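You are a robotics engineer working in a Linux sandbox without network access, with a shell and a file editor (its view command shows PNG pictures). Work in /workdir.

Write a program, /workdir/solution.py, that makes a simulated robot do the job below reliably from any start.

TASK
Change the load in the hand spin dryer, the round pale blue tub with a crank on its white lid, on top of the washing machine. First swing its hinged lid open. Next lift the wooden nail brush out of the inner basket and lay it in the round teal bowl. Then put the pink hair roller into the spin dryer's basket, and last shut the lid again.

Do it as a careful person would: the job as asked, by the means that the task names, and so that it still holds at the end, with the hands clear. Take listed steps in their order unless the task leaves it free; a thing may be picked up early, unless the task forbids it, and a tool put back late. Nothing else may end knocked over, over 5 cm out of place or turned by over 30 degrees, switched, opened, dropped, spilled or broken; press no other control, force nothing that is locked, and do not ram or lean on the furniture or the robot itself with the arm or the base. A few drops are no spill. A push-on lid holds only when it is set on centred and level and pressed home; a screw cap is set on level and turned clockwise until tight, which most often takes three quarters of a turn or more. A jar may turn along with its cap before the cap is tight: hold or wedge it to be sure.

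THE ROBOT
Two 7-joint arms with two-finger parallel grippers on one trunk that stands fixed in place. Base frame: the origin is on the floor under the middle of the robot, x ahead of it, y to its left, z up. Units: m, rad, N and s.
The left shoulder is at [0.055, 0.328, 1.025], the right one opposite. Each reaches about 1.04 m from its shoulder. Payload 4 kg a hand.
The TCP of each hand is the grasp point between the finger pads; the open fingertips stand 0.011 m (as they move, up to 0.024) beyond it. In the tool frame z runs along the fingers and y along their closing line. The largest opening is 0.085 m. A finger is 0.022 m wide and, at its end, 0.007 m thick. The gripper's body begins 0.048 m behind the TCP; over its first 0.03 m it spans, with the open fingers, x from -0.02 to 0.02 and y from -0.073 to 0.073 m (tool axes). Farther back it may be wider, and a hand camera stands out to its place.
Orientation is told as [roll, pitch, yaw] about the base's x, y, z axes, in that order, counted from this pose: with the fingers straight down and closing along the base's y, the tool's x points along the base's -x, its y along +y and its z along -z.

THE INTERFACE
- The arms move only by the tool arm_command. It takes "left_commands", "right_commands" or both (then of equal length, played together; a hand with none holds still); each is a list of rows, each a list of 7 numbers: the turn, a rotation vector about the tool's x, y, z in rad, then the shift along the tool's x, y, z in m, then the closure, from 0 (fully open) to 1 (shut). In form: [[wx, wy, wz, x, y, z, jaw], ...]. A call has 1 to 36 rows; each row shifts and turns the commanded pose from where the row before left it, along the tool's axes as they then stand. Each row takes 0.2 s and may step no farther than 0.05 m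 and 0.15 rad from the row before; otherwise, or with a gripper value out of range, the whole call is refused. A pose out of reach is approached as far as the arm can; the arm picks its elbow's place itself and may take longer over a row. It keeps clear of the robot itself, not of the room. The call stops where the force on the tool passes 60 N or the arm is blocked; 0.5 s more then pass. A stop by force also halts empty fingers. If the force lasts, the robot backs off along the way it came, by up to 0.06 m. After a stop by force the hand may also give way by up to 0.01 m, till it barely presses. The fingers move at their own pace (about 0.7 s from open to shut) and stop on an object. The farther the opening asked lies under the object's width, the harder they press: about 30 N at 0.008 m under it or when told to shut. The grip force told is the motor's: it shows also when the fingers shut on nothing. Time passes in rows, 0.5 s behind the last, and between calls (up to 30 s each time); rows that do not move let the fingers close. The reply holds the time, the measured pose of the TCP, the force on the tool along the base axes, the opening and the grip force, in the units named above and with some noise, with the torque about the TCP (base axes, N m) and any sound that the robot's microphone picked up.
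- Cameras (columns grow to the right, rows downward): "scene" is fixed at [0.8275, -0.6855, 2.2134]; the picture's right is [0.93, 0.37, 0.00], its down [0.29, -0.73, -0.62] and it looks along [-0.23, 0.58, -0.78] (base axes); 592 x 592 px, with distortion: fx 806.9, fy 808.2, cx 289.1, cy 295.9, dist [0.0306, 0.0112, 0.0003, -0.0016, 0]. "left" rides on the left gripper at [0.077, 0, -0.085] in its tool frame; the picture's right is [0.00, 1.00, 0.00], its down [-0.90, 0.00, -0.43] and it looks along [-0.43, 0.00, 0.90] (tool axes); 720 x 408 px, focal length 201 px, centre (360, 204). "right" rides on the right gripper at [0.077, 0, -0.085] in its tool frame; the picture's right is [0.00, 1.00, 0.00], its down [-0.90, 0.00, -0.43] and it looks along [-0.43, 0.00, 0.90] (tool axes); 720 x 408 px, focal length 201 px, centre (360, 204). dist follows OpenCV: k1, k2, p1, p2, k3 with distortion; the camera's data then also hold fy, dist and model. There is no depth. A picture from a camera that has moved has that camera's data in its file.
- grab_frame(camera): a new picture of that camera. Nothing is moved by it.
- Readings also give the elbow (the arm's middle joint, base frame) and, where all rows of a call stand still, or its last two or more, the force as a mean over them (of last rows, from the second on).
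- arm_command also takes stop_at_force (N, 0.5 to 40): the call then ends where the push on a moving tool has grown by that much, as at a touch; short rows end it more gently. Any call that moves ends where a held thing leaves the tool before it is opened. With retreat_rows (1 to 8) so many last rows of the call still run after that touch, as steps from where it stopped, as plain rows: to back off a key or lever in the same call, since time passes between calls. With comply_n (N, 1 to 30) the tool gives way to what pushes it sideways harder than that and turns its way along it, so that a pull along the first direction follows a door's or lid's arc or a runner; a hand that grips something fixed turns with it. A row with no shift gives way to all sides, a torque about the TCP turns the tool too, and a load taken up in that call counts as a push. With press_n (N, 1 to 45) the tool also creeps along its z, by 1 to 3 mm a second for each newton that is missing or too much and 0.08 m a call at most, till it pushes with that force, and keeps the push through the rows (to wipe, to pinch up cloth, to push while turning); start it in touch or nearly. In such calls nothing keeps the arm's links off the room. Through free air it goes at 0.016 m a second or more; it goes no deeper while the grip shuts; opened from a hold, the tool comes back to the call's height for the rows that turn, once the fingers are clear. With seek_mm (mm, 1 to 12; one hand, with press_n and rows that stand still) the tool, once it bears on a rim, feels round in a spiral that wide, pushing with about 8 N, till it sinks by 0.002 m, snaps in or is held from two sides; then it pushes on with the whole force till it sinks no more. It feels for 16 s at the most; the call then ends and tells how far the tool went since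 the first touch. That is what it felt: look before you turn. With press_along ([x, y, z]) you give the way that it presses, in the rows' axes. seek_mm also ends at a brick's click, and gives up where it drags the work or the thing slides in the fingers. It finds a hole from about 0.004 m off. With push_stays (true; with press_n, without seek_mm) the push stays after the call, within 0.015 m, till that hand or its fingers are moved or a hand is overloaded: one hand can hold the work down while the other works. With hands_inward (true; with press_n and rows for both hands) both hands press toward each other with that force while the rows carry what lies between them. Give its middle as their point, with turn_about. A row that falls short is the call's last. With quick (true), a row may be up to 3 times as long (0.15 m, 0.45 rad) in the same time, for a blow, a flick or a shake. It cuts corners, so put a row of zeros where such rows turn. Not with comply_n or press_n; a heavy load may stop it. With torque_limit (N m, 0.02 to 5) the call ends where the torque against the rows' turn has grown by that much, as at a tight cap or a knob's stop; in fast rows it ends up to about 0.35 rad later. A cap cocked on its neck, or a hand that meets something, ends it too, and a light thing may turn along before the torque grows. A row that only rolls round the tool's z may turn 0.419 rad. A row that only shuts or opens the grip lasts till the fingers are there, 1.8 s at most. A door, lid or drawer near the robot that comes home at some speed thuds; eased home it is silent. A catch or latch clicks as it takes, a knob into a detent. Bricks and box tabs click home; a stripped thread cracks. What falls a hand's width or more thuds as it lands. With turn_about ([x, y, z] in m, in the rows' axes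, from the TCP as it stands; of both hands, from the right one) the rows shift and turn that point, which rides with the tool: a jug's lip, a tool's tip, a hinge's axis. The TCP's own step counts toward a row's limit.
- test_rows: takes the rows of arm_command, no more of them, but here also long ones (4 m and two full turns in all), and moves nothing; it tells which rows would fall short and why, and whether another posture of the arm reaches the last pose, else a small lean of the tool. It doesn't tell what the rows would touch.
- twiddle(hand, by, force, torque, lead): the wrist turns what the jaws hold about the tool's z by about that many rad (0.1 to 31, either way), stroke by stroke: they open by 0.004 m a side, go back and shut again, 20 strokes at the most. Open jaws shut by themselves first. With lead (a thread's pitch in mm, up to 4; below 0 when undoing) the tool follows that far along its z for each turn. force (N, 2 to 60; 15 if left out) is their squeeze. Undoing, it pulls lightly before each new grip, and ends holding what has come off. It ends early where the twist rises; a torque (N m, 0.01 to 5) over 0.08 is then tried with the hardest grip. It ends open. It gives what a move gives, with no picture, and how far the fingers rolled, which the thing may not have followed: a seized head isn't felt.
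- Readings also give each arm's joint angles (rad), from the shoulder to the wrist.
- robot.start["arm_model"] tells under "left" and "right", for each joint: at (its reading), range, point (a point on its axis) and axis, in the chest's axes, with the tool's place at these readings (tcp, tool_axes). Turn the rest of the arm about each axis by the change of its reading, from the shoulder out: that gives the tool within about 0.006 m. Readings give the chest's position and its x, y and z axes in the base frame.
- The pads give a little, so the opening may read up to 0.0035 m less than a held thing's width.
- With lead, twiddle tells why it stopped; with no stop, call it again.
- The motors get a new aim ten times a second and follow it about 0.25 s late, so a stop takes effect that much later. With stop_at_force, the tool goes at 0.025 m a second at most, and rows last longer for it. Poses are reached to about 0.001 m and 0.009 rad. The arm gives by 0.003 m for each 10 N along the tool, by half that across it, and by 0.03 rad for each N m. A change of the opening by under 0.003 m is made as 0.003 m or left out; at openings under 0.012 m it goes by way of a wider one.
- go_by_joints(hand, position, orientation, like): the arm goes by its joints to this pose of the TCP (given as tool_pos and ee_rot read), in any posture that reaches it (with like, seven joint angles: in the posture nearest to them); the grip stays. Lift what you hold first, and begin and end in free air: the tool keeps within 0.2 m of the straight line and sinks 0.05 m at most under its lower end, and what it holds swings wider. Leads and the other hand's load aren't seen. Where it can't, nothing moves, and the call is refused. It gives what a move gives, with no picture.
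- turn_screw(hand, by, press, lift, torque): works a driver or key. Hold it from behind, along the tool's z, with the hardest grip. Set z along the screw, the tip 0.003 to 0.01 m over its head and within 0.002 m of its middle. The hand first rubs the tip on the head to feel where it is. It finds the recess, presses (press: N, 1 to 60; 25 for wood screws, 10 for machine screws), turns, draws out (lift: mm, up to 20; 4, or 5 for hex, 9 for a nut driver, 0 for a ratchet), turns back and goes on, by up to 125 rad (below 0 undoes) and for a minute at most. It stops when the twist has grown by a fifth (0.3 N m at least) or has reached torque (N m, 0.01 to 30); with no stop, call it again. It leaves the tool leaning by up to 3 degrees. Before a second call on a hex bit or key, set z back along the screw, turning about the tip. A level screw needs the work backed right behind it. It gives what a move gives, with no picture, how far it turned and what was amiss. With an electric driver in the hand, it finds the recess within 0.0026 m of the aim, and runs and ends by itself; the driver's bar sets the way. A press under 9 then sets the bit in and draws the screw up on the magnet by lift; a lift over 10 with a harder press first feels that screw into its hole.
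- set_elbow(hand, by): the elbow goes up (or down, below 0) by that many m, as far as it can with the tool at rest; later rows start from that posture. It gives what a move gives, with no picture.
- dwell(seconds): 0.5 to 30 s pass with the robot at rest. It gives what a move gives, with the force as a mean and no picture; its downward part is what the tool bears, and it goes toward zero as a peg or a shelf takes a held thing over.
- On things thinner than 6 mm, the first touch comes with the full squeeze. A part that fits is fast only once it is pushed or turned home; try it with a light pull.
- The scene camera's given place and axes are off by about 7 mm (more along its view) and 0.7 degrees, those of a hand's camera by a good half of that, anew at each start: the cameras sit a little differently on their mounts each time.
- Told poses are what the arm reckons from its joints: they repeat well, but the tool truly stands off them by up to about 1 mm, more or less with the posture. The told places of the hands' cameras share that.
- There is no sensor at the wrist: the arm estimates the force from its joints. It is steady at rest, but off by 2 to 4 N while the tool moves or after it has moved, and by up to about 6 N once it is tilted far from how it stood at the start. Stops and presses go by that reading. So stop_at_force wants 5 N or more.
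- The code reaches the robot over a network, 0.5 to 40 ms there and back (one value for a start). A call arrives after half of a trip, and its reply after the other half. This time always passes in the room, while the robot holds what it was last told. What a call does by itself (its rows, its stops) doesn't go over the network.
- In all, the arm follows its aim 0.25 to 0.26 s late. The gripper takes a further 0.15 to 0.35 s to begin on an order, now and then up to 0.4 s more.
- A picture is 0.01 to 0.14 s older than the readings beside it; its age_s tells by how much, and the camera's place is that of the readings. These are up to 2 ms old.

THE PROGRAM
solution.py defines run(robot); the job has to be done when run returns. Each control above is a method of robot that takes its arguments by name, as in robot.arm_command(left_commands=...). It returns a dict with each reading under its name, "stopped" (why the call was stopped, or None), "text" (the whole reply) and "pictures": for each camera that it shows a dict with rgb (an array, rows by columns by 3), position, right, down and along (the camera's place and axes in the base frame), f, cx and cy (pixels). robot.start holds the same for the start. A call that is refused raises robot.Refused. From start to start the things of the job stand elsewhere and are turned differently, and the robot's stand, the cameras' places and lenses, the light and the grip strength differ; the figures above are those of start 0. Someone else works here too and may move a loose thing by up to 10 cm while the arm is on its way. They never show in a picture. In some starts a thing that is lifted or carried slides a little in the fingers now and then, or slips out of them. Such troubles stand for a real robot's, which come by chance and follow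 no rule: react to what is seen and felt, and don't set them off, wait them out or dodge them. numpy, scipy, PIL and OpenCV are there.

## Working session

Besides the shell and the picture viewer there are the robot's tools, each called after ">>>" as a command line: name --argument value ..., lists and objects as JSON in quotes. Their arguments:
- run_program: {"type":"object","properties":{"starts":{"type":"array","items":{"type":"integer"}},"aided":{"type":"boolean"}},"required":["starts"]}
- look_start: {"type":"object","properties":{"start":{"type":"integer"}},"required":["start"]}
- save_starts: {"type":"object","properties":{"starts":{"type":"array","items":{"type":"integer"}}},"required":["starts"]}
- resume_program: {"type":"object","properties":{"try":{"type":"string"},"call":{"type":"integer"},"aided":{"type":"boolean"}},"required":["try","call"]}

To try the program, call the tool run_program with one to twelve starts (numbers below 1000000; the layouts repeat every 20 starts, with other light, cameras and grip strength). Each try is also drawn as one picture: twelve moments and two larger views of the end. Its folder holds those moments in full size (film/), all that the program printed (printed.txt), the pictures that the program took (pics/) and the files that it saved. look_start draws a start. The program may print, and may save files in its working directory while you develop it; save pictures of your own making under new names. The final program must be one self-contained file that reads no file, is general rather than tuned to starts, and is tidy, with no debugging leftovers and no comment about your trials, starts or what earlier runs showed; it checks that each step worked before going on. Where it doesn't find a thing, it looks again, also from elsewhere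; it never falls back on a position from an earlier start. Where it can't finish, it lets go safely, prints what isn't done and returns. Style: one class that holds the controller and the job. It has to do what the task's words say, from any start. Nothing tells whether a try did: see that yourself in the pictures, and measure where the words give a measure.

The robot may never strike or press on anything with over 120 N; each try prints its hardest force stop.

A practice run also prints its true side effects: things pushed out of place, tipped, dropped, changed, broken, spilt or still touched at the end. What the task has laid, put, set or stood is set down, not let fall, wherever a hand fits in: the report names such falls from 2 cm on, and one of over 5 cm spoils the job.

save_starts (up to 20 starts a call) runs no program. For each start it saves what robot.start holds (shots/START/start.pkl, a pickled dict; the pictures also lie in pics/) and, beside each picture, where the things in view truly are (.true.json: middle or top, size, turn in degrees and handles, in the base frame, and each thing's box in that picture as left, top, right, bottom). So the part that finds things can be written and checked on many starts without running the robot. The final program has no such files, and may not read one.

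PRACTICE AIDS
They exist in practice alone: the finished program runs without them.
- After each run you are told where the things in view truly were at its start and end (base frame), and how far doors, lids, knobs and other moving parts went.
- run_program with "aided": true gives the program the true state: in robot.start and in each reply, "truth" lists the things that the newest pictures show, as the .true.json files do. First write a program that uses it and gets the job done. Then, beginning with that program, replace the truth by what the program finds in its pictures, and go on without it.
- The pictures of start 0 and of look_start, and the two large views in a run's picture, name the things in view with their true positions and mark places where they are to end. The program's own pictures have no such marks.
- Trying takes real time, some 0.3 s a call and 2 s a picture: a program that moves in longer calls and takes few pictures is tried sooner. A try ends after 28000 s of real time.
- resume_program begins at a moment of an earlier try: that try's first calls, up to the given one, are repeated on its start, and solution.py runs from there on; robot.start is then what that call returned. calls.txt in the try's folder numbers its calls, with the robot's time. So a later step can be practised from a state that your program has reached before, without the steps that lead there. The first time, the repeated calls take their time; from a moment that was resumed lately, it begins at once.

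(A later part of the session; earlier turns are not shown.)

>>> run_program --starts '[64,66,67,69,80,82,85,87]' --aided true

```text
start 64: the program ran to its end; ended at 272 s after 135 calls; force stops 0; side effects: none; picture: runs/021_start64/film.png
truly, at the start (base frame, m): hand spin dryer lid middle [0.8, 0.247, 1.025], turned to -0.0 degrees (shut 0.0, open 100.0); mixing bowl middle [0.588, -0.047, 0.878], turned 75.0 degrees; hair roller middle [0.634, 0.168, 0.879], turned -83.0 degrees; spin dryer crank middle [0.766, 0.245, 1.05], turned to 0.0 degrees (shut 0.0, open 360.0); tumble dryer program dial middle [0.519, -0.487, 0.774], turned to -0.0 degrees (shut 0.0, open 315.0); washing machine soap drawer middle [0.579, 0.329, 0.767], slid to 0.0 (shut 0.0, open 0.2); washing machine program dial middle [0.499, 0.143, 0.774], turned to -0.0 degrees (shut 0.0, open 315.0); face cloth middle [0.694, -0.341, 0.853], its own corners [[0.645, -0.455, 0.851], [0.649, -0.454, 0.857], [0.638, -0.235, 0.856], [0.633, -0.236, 0.85]], 53% lying open; tumble dryer water tank middle [0.59, -0.299, 0.766], slid to 0.0 (shut 0.0, open 0.2)
truly, at the end (base frame, m): hand spin dryer lid middle [0.798, 0.247, 1.025], turned to -0.0 degrees (shut 0.0, open 100.0); nail brush middle [0.585, -0.045, 0.867], turned -35.0 degrees; mixing bowl middle [0.588, -0.047, 0.878], turned 75.0 degrees; spin dryer crank middle [0.764, 0.245, 1.05], turned to 0.0 degrees (shut 0.0, open 360.0); tumble dryer program dial middle [0.519, -0.487, 0.774], turned to -0.0 degrees (shut 0.0, open 315.0); face cloth middle [0.694, -0.341, 0.853], its own corners [[0.645, -0.455, 0.851], [0.649, -0.454, 0.857], [0.638, -0.235, 0.856], [0.633, -0.236, 0.85]], 53%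 lying open; tumble dryer water tank middle [0.59, -0.299, 0.766], slid to 0.0 (shut 0.0, open 0.2)
truly, parts that move: hand spin dryer lid turns from 0 (shut) to 100 (open) degrees: -0 at the start, -0 to 94.1 on the way, -0 at the end; spin dryer crank turns from 0 (shut) to 360 (open) degrees: 0 at the start, 0 to 0 on the way, 0 at the end; tumble dryer program dial turns from 0 (shut) to 315 (open) degrees: -0 at the start, -0 to -0 on the way, -0 at the end; washing machine soap drawer slides from 0 (shut) to 200 (open) mm: 0 at the start, 0 to 0 on the way, 0 at the end; washing machine program dial turns from 0 (shut) to 315 (open) degrees: -0 at the start, -0 to -0 on the way, -0 at the end; tumble dryer water tank slides from 0 (shut) to 200 (open) mm: 0 at the start, 0 to 0 on the way, 0 at the end; spin dryer basket turns from 0 (shut) to 360 (open) degrees: -0 at the start, -0.6 to -0 on the way, -0.5 at the end; spin dryer basket turns from 0 (shut) to 360 (open) degrees: -0 at the start, -0.6 to -0 on the way, -0.6 at the end

start 66: the program ran to its end; ended at 269 s after 135 calls; force stops 0; side effects: none; picture: runs/021_start66/film.png
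truly, at the start (base frame, m): hand spin dryer lid middle [0.791, 0.167, 1.022], turned to -0.0 degrees (shut 0.0, open 100.0); mixing bowl middle [0.619, -0.127, 0.874], turned 4.0 degrees; hair roller middle [0.578, 0.138, 0.876], turned 154.0 degrees; spin dryer crank middle [0.756, 0.164, 1.047], turned to 0.0 degrees (shut 0.0, open 360.0); washing machine soap drawer middle [0.609, 0.31, 0.764], slid to 0.0 (shut 0.0, open 0.2); tumble dryer program dial middle [0.558, -0.506, 0.771], turned to -0.0 degrees (shut 0.0, open 315.0); washing machine program dial middle [0.531, 0.123, 0.771], turned to -0.0 degrees (shut 0.0, open 315.0); tumble dryer water tank middle [0.627, -0.317, 0.763], slid to 0.0 (shut 0.0, open 0.2)
truly, at the end (base frame, m): hand spin dryer lid middle [0.789, 0.164, 1.022], turned to -0.0 degrees (shut 0.0, open 100.0); nail brush middle [0.619, -0.127, 0.864], turned -39.0 degrees; mixing bowl middle [0.62, -0.127, 0.874], turned 4.0 degrees; spin dryer crank middle [0.755, 0.161, 1.047], turned to 0.0 degrees (shut 0.0, open 360.0); tumble dryer program dial middle [0.558, -0.506, 0.771], turned to -0.0 degrees (shut 0.0, open 315.0); tumble dryer water tank middle [0.627, -0.317, 0.763], slid to 0.0 (shut 0.0, open 0.2)
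truly, parts that move: hand spin dryer lid turns from 0 (shut) to 100 (open) degrees: -0 at the start, -0 to 93.8 on the way, -0 at the end; spin dryer crank turns from 0 (shut) to 360 (open) degrees: 0 at the start, 0 to 0 on the way, 0 at the end; washing machine soap drawer slides from 0 (shut) to 200 (open) mm: 0 at the start, 0 to 0 on the way, 0 at the end; tumble dryer program dial turns from 0 (shut) to 315 (open) degrees: -0 at the start, -0 to -0 on the way, -0 at the end; washing machine program dial turns from 0 (shut) to 315 (open) degrees: -0 at the start, -0 to -0 on the way, -0 at the end; tumble dryer water tank slides from 0 (shut) to 200 (open) mm: 0 at the start, 0 to 0 on the way, 0 at the end; spin dryer basket turns from 0 (shut) to 360 (open) degrees: 0 at the start, 0 to 0 on the way, 0 at the end; spin dryer basket turns from 0 (shut) to 360 (open) degrees: 0 at the start, 0 to 0 on the way, -0 at the end

start 67: the program ran to its end; ended at 272 s after 131 calls; force stops 0; side effects: none; picture: runs/021_start67/film.png
truly, at the start (base frame, m): hand spin dryer lid middle [0.737, 0.292, 1.037], turned to -0.0 degrees (shut 0.0, open 100.0); mixing bowl middle [0.56, 0.002, 0.889], turned 3.0 degrees; hair roller middle [0.555, -0.105, 0.89], turned 75.0 degrees; spin dryer crank middle [0.703, 0.29, 1.061], turned to 0.0 degrees (shut 0.0, open 360.0); tumble dryer water tank middle [0.572, -0.354, 0.777], slid to 0.0 (shut 0.0, open 0.2); washing machine soap drawer middle [0.567, 0.274, 0.778], slid to 0.0 (shut 0.0, open 0.2); face cloth middle [0.676, -0.397, 0.864], its own corners [[0.626, -0.511, 0.862], [0.63, -0.51, 0.868], [0.621, -0.29, 0.867], [0.616, -0.291, 0.861]], 53% lying open; tumble dryer program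 dial middle [0.499, -0.541, 0.785], turned to -0.0 degrees (shut 0.0, open 315.0); hand spin dryer middle [0.738, 0.292, 0.944], turned -87.0 degrees; washing machine program dial middle [0.486, 0.089, 0.785], turned to -0.0 degrees (shut 0.0, open 315.0)
truly, at the end (base frame, m): hand spin dryer lid middle [0.735, 0.292, 1.037], turned to -0.0 degrees (shut 0.0, open 100.0); nail brush middle [0.56, 0.004, 0.878], turned -33.0 degrees; mixing bowl middle [0.56, 0.002, 0.889], turned 3.0 degrees; spin dryer crank middle [0.701, 0.29, 1.061], turned to -0.0 degrees (shut 0.0, open 360.0); hand spin dryer middle [0.736, 0.292, 0.944], turned -87.0 degrees; tumble dryer water tank middle [0.572, -0.354, 0.777], slid to 0.0 (shut 0.0, open 0.2); face cloth middle [0.676, -0.397, 0.864], its own corners [[0.626, -0.511, 0.862], [0.63, -0.51, 0.868], [0.621, -0.29, 0.867], [0.616, -0.291, 0.861]], 53% lying open; tumble dryer program dial middle [0.499, -0.541, 0.785], turned to -0.0 degrees (shut 0.0, open 315.0); laundry capsule middle [0.67, 0.048, 0.872], turned -87.0 degrees
truly, parts that move: hand spin dryer lid turns from 0 (shut) to 100 (open) degrees: -0 at the start, -0 to 94.1 on the way, -0 at the end; spin dryer crank turns from 0 (shut) to 360 (open) degrees: 0 at the start, 0 to 0 on the way, -0 at the end; tumble dryer water tank slides from 0 (shut) to 200 (open) mm: 0 at the start, 0 to 0 on the way, 0 at the end; washing machine soap drawer slides from 0 (shut) to 200 (open) mm: 0 at the start, 0 to 0 on the way, 0 at the end; tumble dryer program dial turns from 0 (shut) to 315 (open) degrees: -0 at the start, -0 to -0 on the way, -0 at the end; washing machine program dial turns from 0 (shut) to 315 (open) degrees: -0 at the start, -0 to -0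 on the way, -0 at the end; spin dryer basket turns from 0 (shut) to 360 (open) degrees: -0 at the start, -0 to -0 on the way, -0 at the end; spin dryer basket turns from 0 (shut) to 360 (open) degrees: -0 at the start, -0.2 to -0 on the way, -0.1 at the end

start 69: the program ran to its end; ended at 329 s after 184 calls; force stops 0; side effects: hair roller s3 on the floor; picture: runs/021_start69/film.png
truly, at the start (base frame, m): hand spin dryer lid middle [0.805, 0.175, 1.023], turned to -0.0 degrees (shut 0.0, open 100.0); mixing bowl middle [0.596, -0.093, 0.875], turned -3.0 degrees; hair roller middle [0.595, 0.178, 0.877], turned -16.0 degrees; tumble dryer program dial middle [0.483, -0.496, 0.771], turned to -0.0 degrees (shut 0.0, open 315.0); face cloth middle [0.674, -0.372, 0.85], its own corners [[0.612, -0.48, 0.848], [0.616, -0.479, 0.855], [0.631, -0.26, 0.854], [0.627, -0.26, 0.848]], 53% lying open; tumble dryer water tank middle [0.576, -0.318, 0.763], slid to 0.0 (shut 0.0, open 0.2); spin dryer crank middle [0.77, 0.177, 1.047], turned to 0.0 degrees (shut 0.0, open 360.0); washing machine program dial middle [0.54, 0.132, 0.771], turned to -0.0 degrees (shut 0.0, open 315.0)
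truly, at the end (base frame, m): hand spin dryer lid middle [0.944, 0.167, 1.146], turned to 94.5 degrees (shut 0.0, open 100.0); nail brush middle [0.594, -0.093, 0.864], turned -37.0 degrees; mixing bowl middle [0.596, -0.095, 0.875], turned -3.0 degrees; hair roller middle [0.418, 0.08, 0.009], turned -173.0 degrees; spin dryer basket top [0.807, 0.175, 0.887], turned -94.0 degrees; tumble dryer program dial middle [0.483, -0.496, 0.771], turned to -0.0 degrees (shut 0.0, open 315.0); face cloth middle [0.674, -0.372, 0.85], its own corners [[0.612, -0.48, 0.848], [0.616, -0.479, 0.855], [0.631, -0.26, 0.854], [0.627, -0.26, 0.848]], 53% lying open; tumble dryer water tank middle [0.576, -0.318, 0.763], slid to 0.0 (shut 0.0, open 0.2); spin dryer basket middle [0.807, 0.175, 0.936], turned to -0.5 degrees (shut 0.0, open 360.0)
truly, parts that move: hand spin dryer lid turns from 0 (shut) to 100 (open) degrees: -0 at the start, -0 to 94.5 on the way, 94.5 at the end; tumble dryer program dial turns from 0 (shut) to 315 (open) degrees: -0 at the start, -0 to -0 on the way, -0 at the end; tumble dryer water tank slides from 0 (shut) to 200 (open) mm: 0 at the start, 0 to 0 on the way, 0 at the end; spin dryer crank turns from 0 (shut) to 360 (open) degrees: 0 at the start, 0 to 0 on the way, -0 at the end; washing machine program dial turns from 0 (shut) to 315 (open) degrees: -0 at the start, -0 to -0 on the way, -0 at the end; washing machine soap drawer slides from 0 (shut) to 200 (open) mm: 0 at the start, 0 to 0 on the way, 0 at the end; spin dryer basket turns from 0 (shut) to 360 (open) degrees: -0 at the start, -0 to -0 on the way, -0 at the end; spin dryer basket turns from 0 (shut) to 360 (open) degrees: -0 at the start, -0.5 to -0 on the way, -0.5 at the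 end
Trying again: the hair roller slipped out of the fingers.
Trying again: the hair roller slipped out of the fingers.
Giving up: the hair roller is nowhere to be seen. Not done: put the hair roller into the basket, shut the lid.

start 80: the program ran to its end; ended at 275 s after 135 calls; force stops 0; side effects: none; picture: runs/021_start80/film.png
truly, at the start (base frame, m): hand spin dryer lid middle [0.742, 0.341, 1.018], turned to -0.0 degrees (shut 0.0, open 100.0); mixing bowl middle [0.564, 0.051, 0.87], turned 3.0 degrees; hair roller middle [0.563, 0.305, 0.872], turned 104.0 degrees; spin dryer crank middle [0.708, 0.339, 1.042], turned to 0.0 degrees (shut 0.0, open 360.0); face cloth middle [0.68, -0.362, 0.846], its own corners [[0.631, -0.476, 0.843], [0.635, -0.475, 0.85], [0.626, -0.256, 0.849], [0.621, -0.256, 0.843]], 53% lying open; washing machine soap drawer middle [0.573, 0.309, 0.76], slid to 0.0 (shut 0.0, open 0.2); tumble dryer program dial middle [0.504, -0.507, 0.766], turned to -0.0 degrees (shut 0.0, open 315.0); tumble dryer water tank middle [0.577, -0.319, 0.758], slid to 0.0 (shut 0.0, open 0.2); washing machine program dial middle [0.491, 0.123, 0.766], turned to -0.0 degrees (shut 0.0, open 315.0); hand spin dryer middle [0.743, 0.341, 0.925], turned -87.0 degrees
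truly, at the end (base frame, m): hand spin dryer lid middle [0.731, 0.342, 1.018], turned to -0.0 degrees (shut 0.0, open 100.0); nail brush middle [0.564, 0.053, 0.859], turned -28.0 degrees; mixing bowl middle [0.564, 0.051, 0.87], turned 3.0 degrees; spin dryer crank middle [0.697, 0.34, 1.042], turned to 0.0 degrees (shut 0.0, open 360.0); face cloth middle [0.68, -0.362, 0.846], its own corners [[0.631, -0.476, 0.843], [0.635, -0.475, 0.85], [0.626, -0.256, 0.849], [0.621, -0.256, 0.843]], 53% lying open; tumble dryer program dial middle [0.504, -0.507, 0.766], turned to -0.0 degrees (shut 0.0, open 315.0); tumble dryer water tank middle [0.577, -0.319, 0.758], slid to 0.0 (shut 0.0, open 0.2); hand spin dryer middle [0.732, 0.342, 0.925], turned -85.0 degrees; laundry capsule middle [0.674, 0.097, 0.854], turned -87.0 degrees
truly, parts that move: hand spin dryer lid turns from 0 (shut) to 100 (open) degrees: -0 at the start, -0 to 93.9 on the way, -0 at the end; spin dryer crank turns from 0 (shut) to 360 (open) degrees: 0 at the start, 0 to 0 on the way, 0 at the end; washing machine soap drawer slides from 0 (shut) to 200 (open) mm: 0 at the start, 0 to 0 on the way, 0 at the end; tumble dryer program dial turns from 0 (shut) to 315 (open) degrees: -0 at the start, -0 to -0 on the way, -0 at the end; tumble dryer water tank slides from 0 (shut) to 200 (open) mm: 0 at the start, 0 to 0 on the way, 0 at the end; washing machine program dial turns from 0 (shut) to 315 (open) degrees: -0 at the start, -0 to -0 on the way, -0 at the end; spin dryer basket turns from 0 (shut) to 360 (open) degrees: -0 at the start, -1.3 to -0 on the way, -1.3 at the end; spin dryer basket turns from 0 (shut) to 360 (open) degrees: -0 at the start, -1.1 to -0 on the way, -1.1 at the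 end

start 82: the program ran to its end; ended at 263 s after 131 calls; force stops 0; side effects: none; picture: runs/021_start82/film.png
truly, at the start (base frame, m): hand spin dryer lid middle [0.787, -0.006, 1.022], turned to -0.0 degrees (shut 0.0, open 100.0); mixing bowl middle [0.564, -0.262, 0.874], turned -7.0 degrees; hair roller middle [0.557, 0.012, 0.876], turned -3.0 degrees; washing machine start button middle [0.502, -0.267, 0.754], slid to -0.0 (shut 0.0, open 0.002); laundry capsule middle [0.673, -0.295, 0.858], turned -97.0 degrees; tumble dryer water tank middle [0.535, -0.459, 0.762], slid to 0.0 (shut 0.0, open 0.2); face cloth middle [0.629, -0.518, 0.849], its own corners [[0.561, -0.623, 0.847], [0.566, -0.623, 0.854], [0.593, -0.404, 0.853], [0.589, -0.404, 0.847]], 53% lying open; laundry capsule middle [0.68, -0.235, 0.858], turned -97.0 degrees; laundry capsule tub middle [0.699, -0.268, 0.869], turned -97.0 degrees; laundry capsule middle [0.719, -0.3, 0.858], turned -97.0 degrees
truly, at the end (base frame, m): hand spin dryer lid middle [0.787, -0.007, 1.022], turned to -0.0 degrees (shut 0.0, open 100.0); nail brush middle [0.566, -0.264, 0.863], turned 83.0 degrees; mixing bowl middle [0.564, -0.262, 0.874], turned -7.0 degrees; hair roller middle [0.816, 0.004, 0.918], turned -95.0 degrees; spin dryer crank middle [0.752, -0.004, 1.046], turned to -0.0 degrees (shut 0.0, open 360.0); laundry capsule middle [0.68, -0.235, 0.858], turned -97.0 degrees; laundry capsule middle [0.673, -0.295, 0.858], turned -97.0 degrees; laundry capsule tub middle [0.699, -0.268, 0.869], turned -97.0 degrees; laundry capsule middle [0.726, -0.241, 0.858], turned -97.0 degrees; laundry capsule middle [0.719, -0.3, 0.858], turned -97.0 degrees
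truly, parts that move: hand spin dryer lid turns from 0 (shut) to 100 (open) degrees: -0 at the start, -0 to 94.1 on the way, -0 at the end; washing machine start button slides from 0 (shut) to 2 (open) mm: -0 at the start, -0 to -0 on the way, -0 at the end; tumble dryer water tank slides from 0 (shut) to 200 (open) mm: 0 at the start, 0 to 0 on the way, 0 at the end; spin dryer crank turns from 0 (shut) to 360 (open) degrees: 0 at the start, 0 to 0 on the way, -0 at the end; washing machine program dial turns from 0 (shut) to 315 (open) degrees: -0 at the start, -0 to -0 on the way, -0 at the end; washing machine soap drawer slides from 0 (shut) to 200 (open) mm: 0 at the start, 0 to 0 on the way, 0 at the end; spin dryer basket turns from 0 (shut) to 360 (open) degrees: -0 at the start, -0 to -0 on the way, -0 at the end; spin dryer basket turns from 0 (shut) to 360 (open) degrees: -0 at the start, -1.2 to -0 on the way, -1.2 at the end

start 85: the program ran to its end; ended at 289 s after 147 calls; force stops 0; side effects: none; picture: runs/021_start85/film.png
truly, at the start (base frame, m): hand spin dryer lid middle [0.772, 0.244, 1.029], turned to -0.0 degrees (shut 0.0, open 100.0); mixing bowl middle [0.574, -0.033, 0.881], turned -1.0 degrees; hair roller middle [0.645, 0.08, 0.882], turned -62.0 degrees; spin dryer crank middle [0.737, 0.244, 1.053], turned to 0.0 degrees (shut 0.0, open 360.0); face cloth middle [0.662, -0.419, 0.856], its own corners [[0.604, -0.53, 0.854], [0.608, -0.529, 0.86], [0.614, -0.309, 0.859], [0.61, -0.31, 0.853]], 53% lying open; tumble dryer water tank middle [0.561, -0.369, 0.769], slid to 0.0 (shut 0.0, open 0.2); tumble dryer program dial middle [0.476, -0.551, 0.777], turned to -0.0 degrees (shut 0.0, open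 315.0); washing machine soap drawer middle [0.601, 0.257, 0.77], slid to 0.0 (shut 0.0, open 0.2)
truly, at the end (base frame, m): hand spin dryer lid middle [0.769, 0.244, 1.029], turned to -0.0 degrees (shut 0.0, open 100.0); nail brush middle [0.571, -0.033, 0.87], turned -35.0 degrees; mixing bowl middle [0.574, -0.033, 0.881], turned -1.0 degrees; spin dryer crank middle [0.735, 0.245, 1.053], turned to 0.0 degrees (shut 0.0, open 360.0); face cloth middle [0.662, -0.419, 0.856], its own corners [[0.604, -0.53, 0.854], [0.608, -0.529, 0.86], [0.614, -0.309, 0.859], [0.61, -0.31, 0.853]], 53% lying open; tumble dryer water tank middle [0.561, -0.369, 0.769], slid to 0.0 (shut 0.0, open 0.2); tumble dryer program dial middle [0.476, -0.551, 0.777], turned to -0.0 degrees (shut 0.0, open 315.0); hand spin dryer middle [0.769, 0.244, 0.936], turned -93.0 degrees
truly, parts that move: hand spin dryer lid turns from 0 (shut) to 100 (open) degrees: -0 at the start, -0 to 94.1 on the way, -0 at the end; spin dryer crank turns from 0 (shut) to 360 (open) degrees: 0 at the start, 0 to 0 on the way, 0 at the end; tumble dryer water tank slides from 0 (shut) to 200 (open) mm: 0 at the start, 0 to 0 on the way, 0 at the end; tumble dryer program dial turns from 0 (shut) to 315 (open) degrees: -0 at the start, -0 to -0 on the way, -0 at the end; washing machine soap drawer slides from 0 (shut) to 200 (open) mm: 0 at the start, 0 to 0 on the way, 0 at the end; washing machine program dial turns from 0 (shut) to 315 (open) degrees: -0 at the start, -0 to -0 on the way, -0 at the end; spin dryer basket turns from 0 (shut) to 360 (open) degrees: -0 at the start, -1.7 to -0 on the way, -1 at the end; spin dryer basket turns from 0 (shut) to 360 (open) degrees: -0 at the start, -1.4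 to -0 on the way, -1.4 at the end
Trying again: the hand was stopped on its way down to the hair roller.

start 87: the program ran to its end; ended at 264 s after 131 calls; force stops 0; side effects: none; picture: runs/021_start87/film.png
truly, at the start (base frame, m): hand spin dryer lid middle [0.737, 0.292, 1.023], turned to -0.0 degrees (shut 0.0, open 100.0); mixing bowl middle [0.56, 0.002, 0.875], turned 3.0 degrees; hair roller middle [0.555, -0.105, 0.877], turned 75.0 degrees; spin dryer crank middle [0.703, 0.29, 1.048], turned to 0.0 degrees (shut 0.0, open 360.0); face cloth middle [0.676, -0.397, 0.851], its own corners [[0.626, -0.511, 0.848], [0.63, -0.51, 0.855], [0.621, -0.29, 0.854], [0.616, -0.291, 0.848]], 53% lying open; tumble dryer water tank middle [0.572, -0.354, 0.764], slid to 0.0 (shut 0.0, open 0.2); washing machine soap drawer middle [0.567, 0.274, 0.765], slid to 0.0 (shut 0.0, open 0.2); hand spin dryer middle [0.738, 0.292, 0.93], turned -87.0 degrees; tumble dryer program dial middle [0.499, -0.541, 0.772], turned to -0.0 degrees (shut 0.0, open 315.0); washing machine program dial middle [0.486, 0.089, 0.772], turned to -0.0 degrees (shut 0.0, open 315.0)
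truly, at the end (base frame, m): hand spin dryer lid middle [0.735, 0.291, 1.023], turned to -0.0 degrees (shut 0.0, open 100.0); nail brush middle [0.56, 0.002, 0.865], turned -33.0 degrees; mixing bowl middle [0.56, 0.002, 0.875], turned 3.0 degrees; spin dryer crank middle [0.701, 0.29, 1.048], turned to 0.0 degrees (shut 0.0, open 360.0); hand spin dryer middle [0.735, 0.291, 0.93], turned -88.0 degrees; washing machine soap drawer middle [0.567, 0.274, 0.765], slid to 0.0 (shut 0.0, open 0.2); laundry capsule middle [0.67, 0.048, 0.859], turned -87.0 degrees; laundry capsule middle [0.716, 0.05, 0.859], turned -87.0 degrees; washing machine program dial middle [0.486, 0.089, 0.772], turned to -0.0 degrees (shut 0.0, open 315.0); laundry capsule tub middle [0.694, 0.019, 0.87], turned -87.0 degrees; laundry capsule middle [0.673, -0.012, 0.859], turned -87.0 degrees; laundry capsule middle [0.719, -0.01, 0.859], turned -87.0 degrees; face cloth middle [0.676, -0.397, 0.851], its own corners [[0.626, -0.511, 0.848], [0.63, -0.51, 0.855], [0.621, -0.29, 0.854], [0.616, -0.291, 0.848]], 53% lying open; tumble dryer water tank middle [0.572, -0.354, 0.764], slid to 0.0 (shut 0.0, open 0.2); tumble dryer program dial middle [0.499, -0.541, 0.772], turned to -0.0 degrees (shut 0.0, open 315.0)
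truly, parts that move: hand spin dryer lid turns from 0 (shut) to 100 (open) degrees: -0 at the start, -0 to 94 on the way, -0 at the end; spin dryer crank turns from 0 (shut) to 360 (open) degrees: 0 at the start, 0 to 0 on the way, 0 at the end; tumble dryer water tank slides from 0 (shut) to 200 (open) mm: 0 at the start, 0 to 0 on the way, 0 at the end; washing machine soap drawer slides from 0 (shut) to 200 (open) mm: 0 at the start, 0 to 0 on the way, 0 at the end; tumble dryer program dial turns from 0 (shut) to 315 (open) degrees: -0 at the start, -0 to -0 on the way, -0 at the end; washing machine program dial turns from 0 (shut) to 315 (open) degrees: -0 at the start, -0 to -0 on the way, -0 at the end; spin dryer basket turns from 0 (shut) to 360 (open) degrees: -0 at the start, -0 to -0 on the way, -0 at the end; spin dryer basket turns from 0 (shut) to 360 (open) degrees: -0 at the start, -0 to 0.7 on the way, 0.6 at the end
The hand is not back at rest: the hand did not get where it was sent.
```

```bash
cd /workdir; ls runs | tail -20; python dev/rep.py 021
```

```text
018_start61
018_start62
018_start63
018_start65
018_start68
019_start108
019_start81
019_start88
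020_start108
020_start128
020_start83
020_start88
021_start64
021_start66
021_start67
021_start69
021_start80
021_start82
021_start85
021_start87
021_start64 t271.5 ez1.23 q2>0.2 elb3 F5 D2 B0 | 1.4 1.1 2.5 0.9 1.5 | 0.8 0.2 2.5 | 1.6 0.4 2.5 | gaps[18, 16]
021_start66 t269.1 ez1.19 q2>0.2 elb1 F8 D4 B1 | 2.6 2.6 1.5 0.7 1.1 | 0.6 1.0 1.2 | 1.0 0.6 1.7 | gaps[13, 30]
021_start67 t272.1 ez1.30 q2>0.1 elb1 F6 D1 B0 | 4.0 0.8 3.6 0.7 1.5 | 0.3 0.7 3.6 | 1.1 0.3 3.6 | gaps[18, 14]
021_start69 t329.2 ez1.19 q2>-0.3 elb6 F4 D0 B2 | 1.6 1.0 2.0 0.0 0.1 | 0.8 0.6 2.0 | 0.6 1.7 3.0 | gaps[15, 29, 14]
      #77 145.9 set_down/descend/travel n25 heard=thud, thud LEFT
      #97 180.4 pick_up/rise/shift n8 STOP stopped in row 8 (left hand): the held thing left the tool; the commanded  LEFT
      #98 181.5 recover/let_go/set_jaws n1 heard=thud 
021_start80 t274.9 ez1.30 q2>0.1 elb1 F4 D11 B0 | 2.7 1.9 3.2 1.6 2.9 | 1.2 0.5 0.3 | 0.8 0.7 0.3 | gaps[15, 26]
021_start82 t263.1 ez1.19 q2>0.2 elb1 F6 D2 B0 | 1.4 1.3 1.1 0.9 1.5 | 1.8 0.4 0.6 | 2.3 1.7 1.1 | gaps[15, 29]
021_start85 t289.4 ez1.27 q2>0.1 elb0 F8 D3 B0 | 2.5 1.4 1.4 1.0 1.3 | 1.0 0.5 0.6 | 1.3 1.6 0.6 | gaps[15, 15, 15]
      #71 133.1 pick_up/descend n8 STOP stopped in row 6 (left hand): the force on the tool changed by as much as  
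021_start87 t263.8 ez1.24 q2>0.1 elb1 F5 D2 B0 | 1.9 2.2 3.3 0.7 1.3 | 0.8 0.7 3.3 | 1.8 0.5 3.3 | gaps[18, 13]
```

```bash
cd /workdir; cat dev/p_job.py
```

```text
    # ---------------------------------------------------------------- the lid

    def at_lid(self, angle, on_lid, on_tool, lean, aside=0.0):
        """Pose that puts a point of the tool on a point of the lid, opened by an angle."""
        hinge, lid = lid_frame(np.array([*self.dryer[:4], angle]))
        axes = attitude(self.dryer[3] + aside, lean)
        return hinge + lid @ on_lid - axes @ on_tool, axes

    def under_tab(self, angle, aside):
        """Pose with the shut fingertips bearing the tab from below."""
        lean = np.interp(angle, [0, 80 * DEG], [75 * DEG, UPWARD])
        aside *= np.interp(angle, [20 * DEG, 70 * DEG], [1, 0])
        return self.at_lid(angle, [TAB_END - 0.012, 0, TAB_BOTTOM],
                           [HALF_FINGER, 0, tip_depth(0)], lean, aside)

    def round_tab(self, angle, lean):
        """Pose with the ends of the pads on the tab's two sides."""
        return self.at_lid(angle, [TAB_END - 0.007, 0, (TAB_BOTTOM + TAB_TOP) / 2],
                           [0, 0, tip_depth(TAB_WIDTH) - 0.009], lean)

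    @staticmethod
    def drawn_back(pose, by):
        place, axes = pose
        return place - by * axes[:, 2], axes

    @staticmethod
    def arc(start, end):
        return np.linspace(start, end, int(abs(end - start) / (2.5 * DEG)) + 2)

    def open_lid(self):
        """Push the lid up by its tab. The tub stands loose, so a rigid grip would drag it."""
        self.find_dryer()
        goal = next((angle for angle in np.arange(91, 76, -1) * DEG
                     if self.reachable(*self.round_tab(angle + 4 * DEG, UPWARD))), 76 * DEG)
        if self.dryer[4] > goal - 5 * DEG:
            self.loads[BRUSH] = self.dryer[:3] + (BASKET_FLOOR + 0.02) * UP, np.eye(3)
            return True
        start = (self.dryer[4] if self.dryer[4] > SHUT else 0) - 3 * DEG
        inward = np.sign(self.shoulder[1] - self.dryer[1] + 0.05 * np.sign(self.shoulder[1]))
        for aside in np.arange(0, 46, 9) * DEG * inward:
            place, axes = self.under_tab(start, aside)
            before = place - 0.04 * turn(UP, self.dryer[3] + aside) @ AHEAD
            if self.reachable(before, axes):
                break
        self.set_jaws(0)
        self.travel(before, axes)
        if self.dryer_moved():
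            raise RuntimeError("the spin dryer has moved")
        if not self.move([(place, axes)], 0.004, stop_at_force=TOUCH):
            self.move([(before, axes)])
            raise RuntimeError("the fingers did not get under the tab")
        if self.move([self.under_tab(a, aside) for a in self.arc(start, max(start, goal - 15 * DEG))]):
            self.move([self.under_tab(a, aside) for a in self.arc(goal - 15 * DEG, goal)], stop_at_force=BUMP)
        self.move([self.drawn_back(self.pose, 0.14)])
        self.dryer[4] = goal
        return False

    def stroke_lid(self, goal, lean):
        """Pinch the tab, swing the lid down to an angle and let go; tells whether it was held."""
        self.set_jaws(TAB_WIDTH - 0.005)
        held = abs(self.width - TAB_WIDTH) < 0.004
        if held:
            # Bearing down a little keeps the loose tub from being lifted and drawn along.
            offset = self.pose[0] - self.round_tab(self.dryer[4], lean)[0] - 0.0015 * UP

            def poses(angles):
                return [(place + offset, axes) for place, axes in (self.round_tab(a, lean) for a in angles)]

            held = self.move(poses(self.arc(self.dryer[4], max(goal, min(self.dryer[4], 6 * DEG)))))
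            if held and goal == 0:
                self.move(poses([-2 * DEG]), 0.0013, stop_at_force=TOUCH)
            self.dryer[4] = goal
        self.set_jaws(TAB_WIDTH + 0.022)
        return held

    def shut_lid(self):
        """Bring the lid down by its tab, taking a new hold now and then to ease the strain."""
        self.find_dryer()
        angle = self.dryer[4]
        if angle < SHUT:
            return True
        # The lid stays put only while it is well open, so its last stretch is a single stroke.
        if angle > 60 * DEG:
            lean, run_up, goals = UPWARD, 0.14, np.linspace(angle, 48 * DEG, 3)[1:]
        else:
            lean, run_up, goals = 35 * DEG, 0.06, [0]
            while lean < 70 * DEG and not self.reachable(*self.round_tab(angle + 4 * DEG, lean)):
                lean += 5 * DEG
        grip = self.round_tab(angle, lean)
        self.set_jaws(TAB_WIDTH + 0.022)
        self.travel(*self.drawn_back(grip, run_up))
        if self.dryer_moved():
            raise RuntimeError("the spin dryer has moved")
        self.move([self.drawn_back(grip, 0.05)])
        for goal in goals:
            if not (self.move([self.round_tab(self.dryer[4], lean)], 0.005, stop_at_force=TOUCH)
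                    and self.stroke_lid(goal, lean)):
                break
        self.move([self.drawn_back(self.pose, 0.07)])
        return False

    # -------------------------------------------------------------- the loads

    def plan_set_down(self, held):
        """Best pose for setting a held load down in its vessel, and its cost."""
        kind, place_in_hand, axes_in_hand = held
        vessel = self.bowl if kind == BRUSH else self.dryer[:3]
        outward = bearing(vessel - self.shoulder)
        aside, lean, offset = combinations(np.arange(-75, 76, 15) * DEG, np.arange(-16, 65, 4) * DEG,
                                           (0,) if kind == BRUSH else (0, 0.015, 0.03, 0.045))
        axes = attitude(outward + aside, lean)
        own = axes @ axes_in_hand
        tilt = wrap(np.arcsin(own[:, 2, 0].clip(-1, 1)), np.pi if kind == BRUSH else np.pi / 2)
        middles = vessel + offset[:, None] * (turn(UP, outward) @ AHEAD)
        middles[:, 2] = self.floor_under(vessel) + half_height(kind, own)
        places = middles - axes @ place_in_hand
        gaps = self.descent_clearance(places, axes, abs(axes_in_hand[1]) @ SIZE[kind] + 0.012, kind)
        cost = self.tightness(gaps) + self.strain(places, axes) + 0.1 * abs(aside) + 8 * tilt ** 2 + 3 * offset
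        best = np.argmin(cost)
        return (places[best], axes[best]), cost[best]

    @staticmethod
    def tightness(gaps):
        return (np.maximum(0.014 - gaps, 0) / 0.008) ** 2

    def grasp_choices(self, kind, span):
        """Tool poses that take a load from above across its width or length, with a cost for each."""
        middle, own = self.loads[kind]
        outward = bearing(middle - self.shoulder)
        if abs(own[2, 0]) > 0.8:
            aside, lean = combinations(np.arange(-90, 91, 15) * DEG, np.arange(0, 61, 4) * DEG)
            axes = attitude(outward + aside, lean)
            spot = middle + (SIZE[kind][0] / 2 - 0.03) * own[:, 0] * np.sign(own[2, 0])
            return spot - 0.008 * axes[..., 2], axes, 0.15 * abs(aside) + 0.5 * abs(lean - 28 * DEG)
        endwise = span == SIZE[kind][0]
        heading = outward + wrap(bearing(own[:, 0]) + endwise * np.pi / 2 - outward, np.pi)
        lean, offset, cant, skew = combinations(
            np.arange(-16, 61, 4) * DEG, [0] if endwise else np.linspace(-0.36, 0.36, 9) * SIZE[kind][0],
            np.array([0, -10, 10, -20, 20]) * DEG, np.array([0] if endwise else [0, -20, 20]) * DEG)
        axes = turn(turn(UP, heading) @ AHEAD, cant) @ attitude(heading + skew, lean)
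        spots = middle + (kind == BRUSH) * 0.006 * UP + np.outer(offset, own[:, 0])
        places = spots - (tip_depth(span) - 0.011) * axes[..., 2]
        fingertip = [HALF_FINGER, span / 2 + 0.015, tip_depth(span)]
        lift = np.maximum(self.floor_under(middle) + 0.004 + abs(axes[:, 2]) @ fingertip - places[:, 2], 0)
        cost = 0.5 * abs(lean - 15 * DEG) + 25 * abs(offset) + 4 * abs(cant) + 5 * abs(skew) + 150 * lift
        return places + np.outer(lift, UP), axes, cost + 2 * endwise

    def in_hand(self, kind, place, axes):
        """A load and its pose in the tool frame, once the pads have centred and squared it."""
        middle, own = self.loads[kind]
        x, y, z = own[:, 0] @ axes
        squared = turn(UP, np.pi / 2) if abs(y) > 0.75 else turn(ACROSS, -np.arctan2(z, x))
        return kind, (middle - place) @ axes * [1, 0, 1], squared

    def plan_grasp(self, kind):
        """The grasp that suits both a load's place and its vessel, its jaw opening and its least gap."""
        lying_roller = kind == ROLLER and abs(self.loads[kind][1][2, 0]) < 0.3
        plans = [(np.inf, None, None, -SQUEEZE)]
        for span, (spare, penalty) in itertools.product(SIZE[kind][0 if lying_roller else 1:2],
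                                                        ((0.026, 0), (0.014, 0.4))):
            places, axes, wish = self.grasp_choices(kind, span)
            opening = min(span + spare, FULL_OPENING)
            gaps = self.descent_clearance(places, axes, opening, kind)
            cost = wish + penalty + self.strain(places, axes) + self.tightness(gaps)
            for i in np.argsort(cost)[:12]:
                if gaps[i] > -SQUEEZE:
                    _, later = self.plan_set_down(self.in_hand(kind, places[i], axes[i]))
                    plans.append((cost[i] + 0.5 * later, (places[i], axes[i]), opening, gaps[i]))
        return min(plans, key=lambda plan: plan[0])[1:]

    def slide(self, kind, by):
        """Put the shut fingertips on top of a load and slide it along its floor."""
        middle, own = self.loads[kind]
        aside, lean, roll, along, across = combinations(
            np.arange(-30, 31, 15) * DEG, np.arange(0, 45, 4) * DEG, np.arange(-90, 91, 45) * DEG,
            np.linspace(-0.4, 0.4, 5) * SIZE[kind][0], (-0.009, 0, 0.009))
        axes = attitude(bearing(middle - self.shoulder) + aside, lean) @ turn(UP, roll)
        offsets = np.column_stack([along, across]) @ turn(UP, -bearing(own[:, 0]))[:2]
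        lowest = np.clip(-10 * axes[:, 2], -1, 1) * [HALF_FINGER, 0.007, tip_depth(0)]
        places = middle + half_height(kind, own) * UP + offsets - np.einsum("nij,nj->ni", axes, lowest)
        gaps = self.descent_clearance(places, axes, 0, kind) - ~self.reachable(places + by / 2, axes)
        best = np.argmin(self.tightness(gaps) + self.strain(places, axes) + 50 * length(offsets) + abs(roll))
        if gaps[best] < -SQUEEZE:
            raise RuntimeError(f"the hand cannot get at the {kind}")
        place, axes = places[best], axes[best]
        self.set_jaws(0)
        self.descend((place, axes), (0.06, 0.015), kind, lambda: False)
        if not self.move([(place - 0.01 * UP, axes)], 0.0015, stop_at_force=TOUCH):
            self.shift(by, step=0.003, press_n=TOUCH, press_along=(-UP @ axes).tolist())
        self.rise()

    def way_into_the_open(self, kind):
        """The short level shift of a load that leaves the most room for the hand above it."""
        middle = self.loads[kind][0]
        over = middle + 0.08 * UP - 0.02 * turn(UP, bearing(middle - self.shoulder)) @ AHEAD
        shifts = 0.03 * ring(16)
        return shifts[np.argmax(self.free_space(over + shifts, kind))]

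    def rise(self):
        """Go up till the fingers and their load are over the rim around them."""
        place = self.pose[0]
        outward = (place - self.dryer[:3]) * [1, 1, 0]
        beside_tub = length(outward) - TUB_RADIUS
        climb = self.worktop + (TUB_HEIGHT if beside_tub < 0 else BOWL_HEIGHT) + 0.065 - place[2]
        if climb > 0:
            # The tub widens upward, so a hand right beside it draws away as well.
            self.shift(climb * UP + 0.15 * outward * (0 < beside_tub < 0.03), step=0.012)

    def descend(self, pose, heights, name, moved):
        """Come down on a pose in stages, and look at each whether the thing aimed at has moved."""
        place, axes = pose
        # A place that two measurements in a row agree on outweighs these half-hidden glimpses.
        confirmed = self.last_aim is not None and length(place - self.last_aim) < MOVED / 2
        self.last_aim = None
        self.travel(place + heights[0] * UP, axes)
        for height in heights:
            if height < heights[0]:
                self.move([(place + height * UP, axes)], 0.005, stop_at_force=TOUCH)
            if length(self.pose[0] - place - height * UP) > 0.012:
                raise RuntimeError(f"the hand was stopped on its way down to the {name}")
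            if not confirmed and moved():
                self.last_aim = place
                raise RuntimeError(f"the {name} has moved")

    def pick_up(self, kind):
        grasp, opening, gap = self.plan_grasp(kind)
        # Where there is little room round the brush, sliding it out and squeezing in take turns.
        self.slid = grasp is None or (kind == BRUSH and gap < -0.003 and not self.slid)
        if self.slid:
            self.slide(kind, self.way_into_the_open(kind))
            raise RuntimeError(f"the {kind} had to be slid into the open")
        self.set_jaws(opening)
        self.descend(grasp, (0.07, 0.04, 0), kind, lambda: self.load_moved(kind))
        self.set_jaws(0.018)
        if not self.holds():
            raise RuntimeError(f"the fingers missed the {kind}")
        self.picked_at = self.pose
        self.held = self.in_hand(kind, *self.pose)
        del self.loads[kind]
        self.rise()

    def set_down(self, kind):
        """Lower the held load into its vessel; tells whether it was felt to land."""
        pose, _ = self.plan_set_down(self.held)
        if kind == BRUSH:
            self.descend(pose, (0.10, 0.065, 0.025), "bowl", self.bowl_moved)
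        else:
            self.descend(pose, (0.16, 0.10, 0.025), "spin dryer", self.dryer_moved)
        return self.lower_to_touch(pose)

    def lower_to_touch(self, pose):
        touched = not self.move([(pose[0] - 0.012 * UP, pose[1])], 0.0015, stop_at_force=TOUCH)
        self.let_go()
        return touched

    def let_go(self):
        if self.held is not None:
            place = self.pose[0]
            self.loads[self.held[0]] = np.array([*place[:2], self.floor_under(place) + 0.025]), np.eye(3)
            self.held = None
        self.set_jaws(self.width + 0.014)
        self.rise()

    def arrived(self, kind):
        """Whether a load lies in its vessel, as both were last seen."""
        middle = self.loads[kind][0]
        vessel, radius, rim = ((self.bowl, BOWL_RADIUS - 0.025, BOWL_HEIGHT) if kind == BRUSH else
                               (self.dryer, BASKET_RADIUS - 0.008, BASKET_HEIGHT - 0.04))
        return length(middle[:2] - vessel[:2]) < radius and middle[2] < self.worktop + rim

    def transfer(self, kind):
        """Bring a load to its vessel from wherever it is, be that the hand."""
        if kind == BRUSH:
            self.find_bowl()
        elif self.held is not None:
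            self.find_dryer()
        if self.held is None:
            self.find_load(kind)
            # A load that has only fallen into its vessel is taken up once more and laid down.
            if self.arrived(kind) and not self.slipped:
                return True
            self.slipped = False
            self.pick_up(kind)
        landed = self.set_down(kind)
        # Glare can hide a pale load; it then counts if it was felt to land inside its vessel.
        return self.arrived(kind) if self.measure_load(kind, self.loads.pop(kind)[0]) else landed

    # ---------------------------------------------------------------- the job

    def choose_hand(self):
        """Work with the arm that has the shorter way to the dryer and the bowl."""
        views = [self.develop(picture, name) for name, picture in self.robot.start["pictures"].items()]
        self.dryer, self.bowl = [next(iter(spot(*views)), None) for spot in (self.spot_dryer, self.spot_bowl)]
        places = np.array([thing[:3] for thing in (self.dryer, self.bowl) if thing is not None])
        if len(places):
            ways = {hand: length(places - shoulder) for hand, shoulder in self.shoulders.items()}
            self.hand = min(ways, key=lambda hand: ways[hand].max() + 0.1 * ways[hand].sum())

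    def withdraw(self):
        """Put back whatever is still in the hand and take the hand clear."""
        if self.held is not None and self.holds():
            self.descend(self.picked_at, (0.16, 0.025), "load's old place", lambda: False)
            self.lower_to_touch(self.picked_at)
        self.travel(*self.resting_pose())

    def persist(self, step):
        """Repeat a step till it sees its goal reached, starting over after any mishap."""
        for _ in range(12):
            try:
                if step():
                    return
            except RuntimeError as trouble:
                print(f"Trying again: {trouble}.")
                self.recover()
        raise RuntimeError("too many attempts have failed")

    def recover(self):
        """Get the hand up and free, keeping hold of a load that it still has."""
        if self.held is not None and self.holds():
            self.rise()
        elif self.dryer is not None:
            self.let_go()

    def run(self):
        steps = [("open the lid", self.open_lid),
                 ("lay the nail brush in the bowl", lambda: self.transfer(BRUSH)),
                 ("put the hair roller into the basket", lambda: self.transfer(ROLLER)),
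                 ("shut the lid", self.shut_lid)]
        try:
            self.choose_hand()
            self.take_posture(0.9)
            self.calibrate_camera()
            while steps:
                self.persist(steps[0][1])
                print(f"Done: {steps.pop(0)[0]}.")
        except (RuntimeError, LookupError, self.robot.Refused) as trouble:
            print(f"Giving up: {trouble}. Not done: {', '.join(name for name, _ in steps)}.")
        try:
            self.withdraw()
        except (RuntimeError, self.robot.Refused) as trouble:
            print(f"The hand is not back at rest: {trouble}.")


def run(robot):
    SpinDryerJob(robot).run()
```

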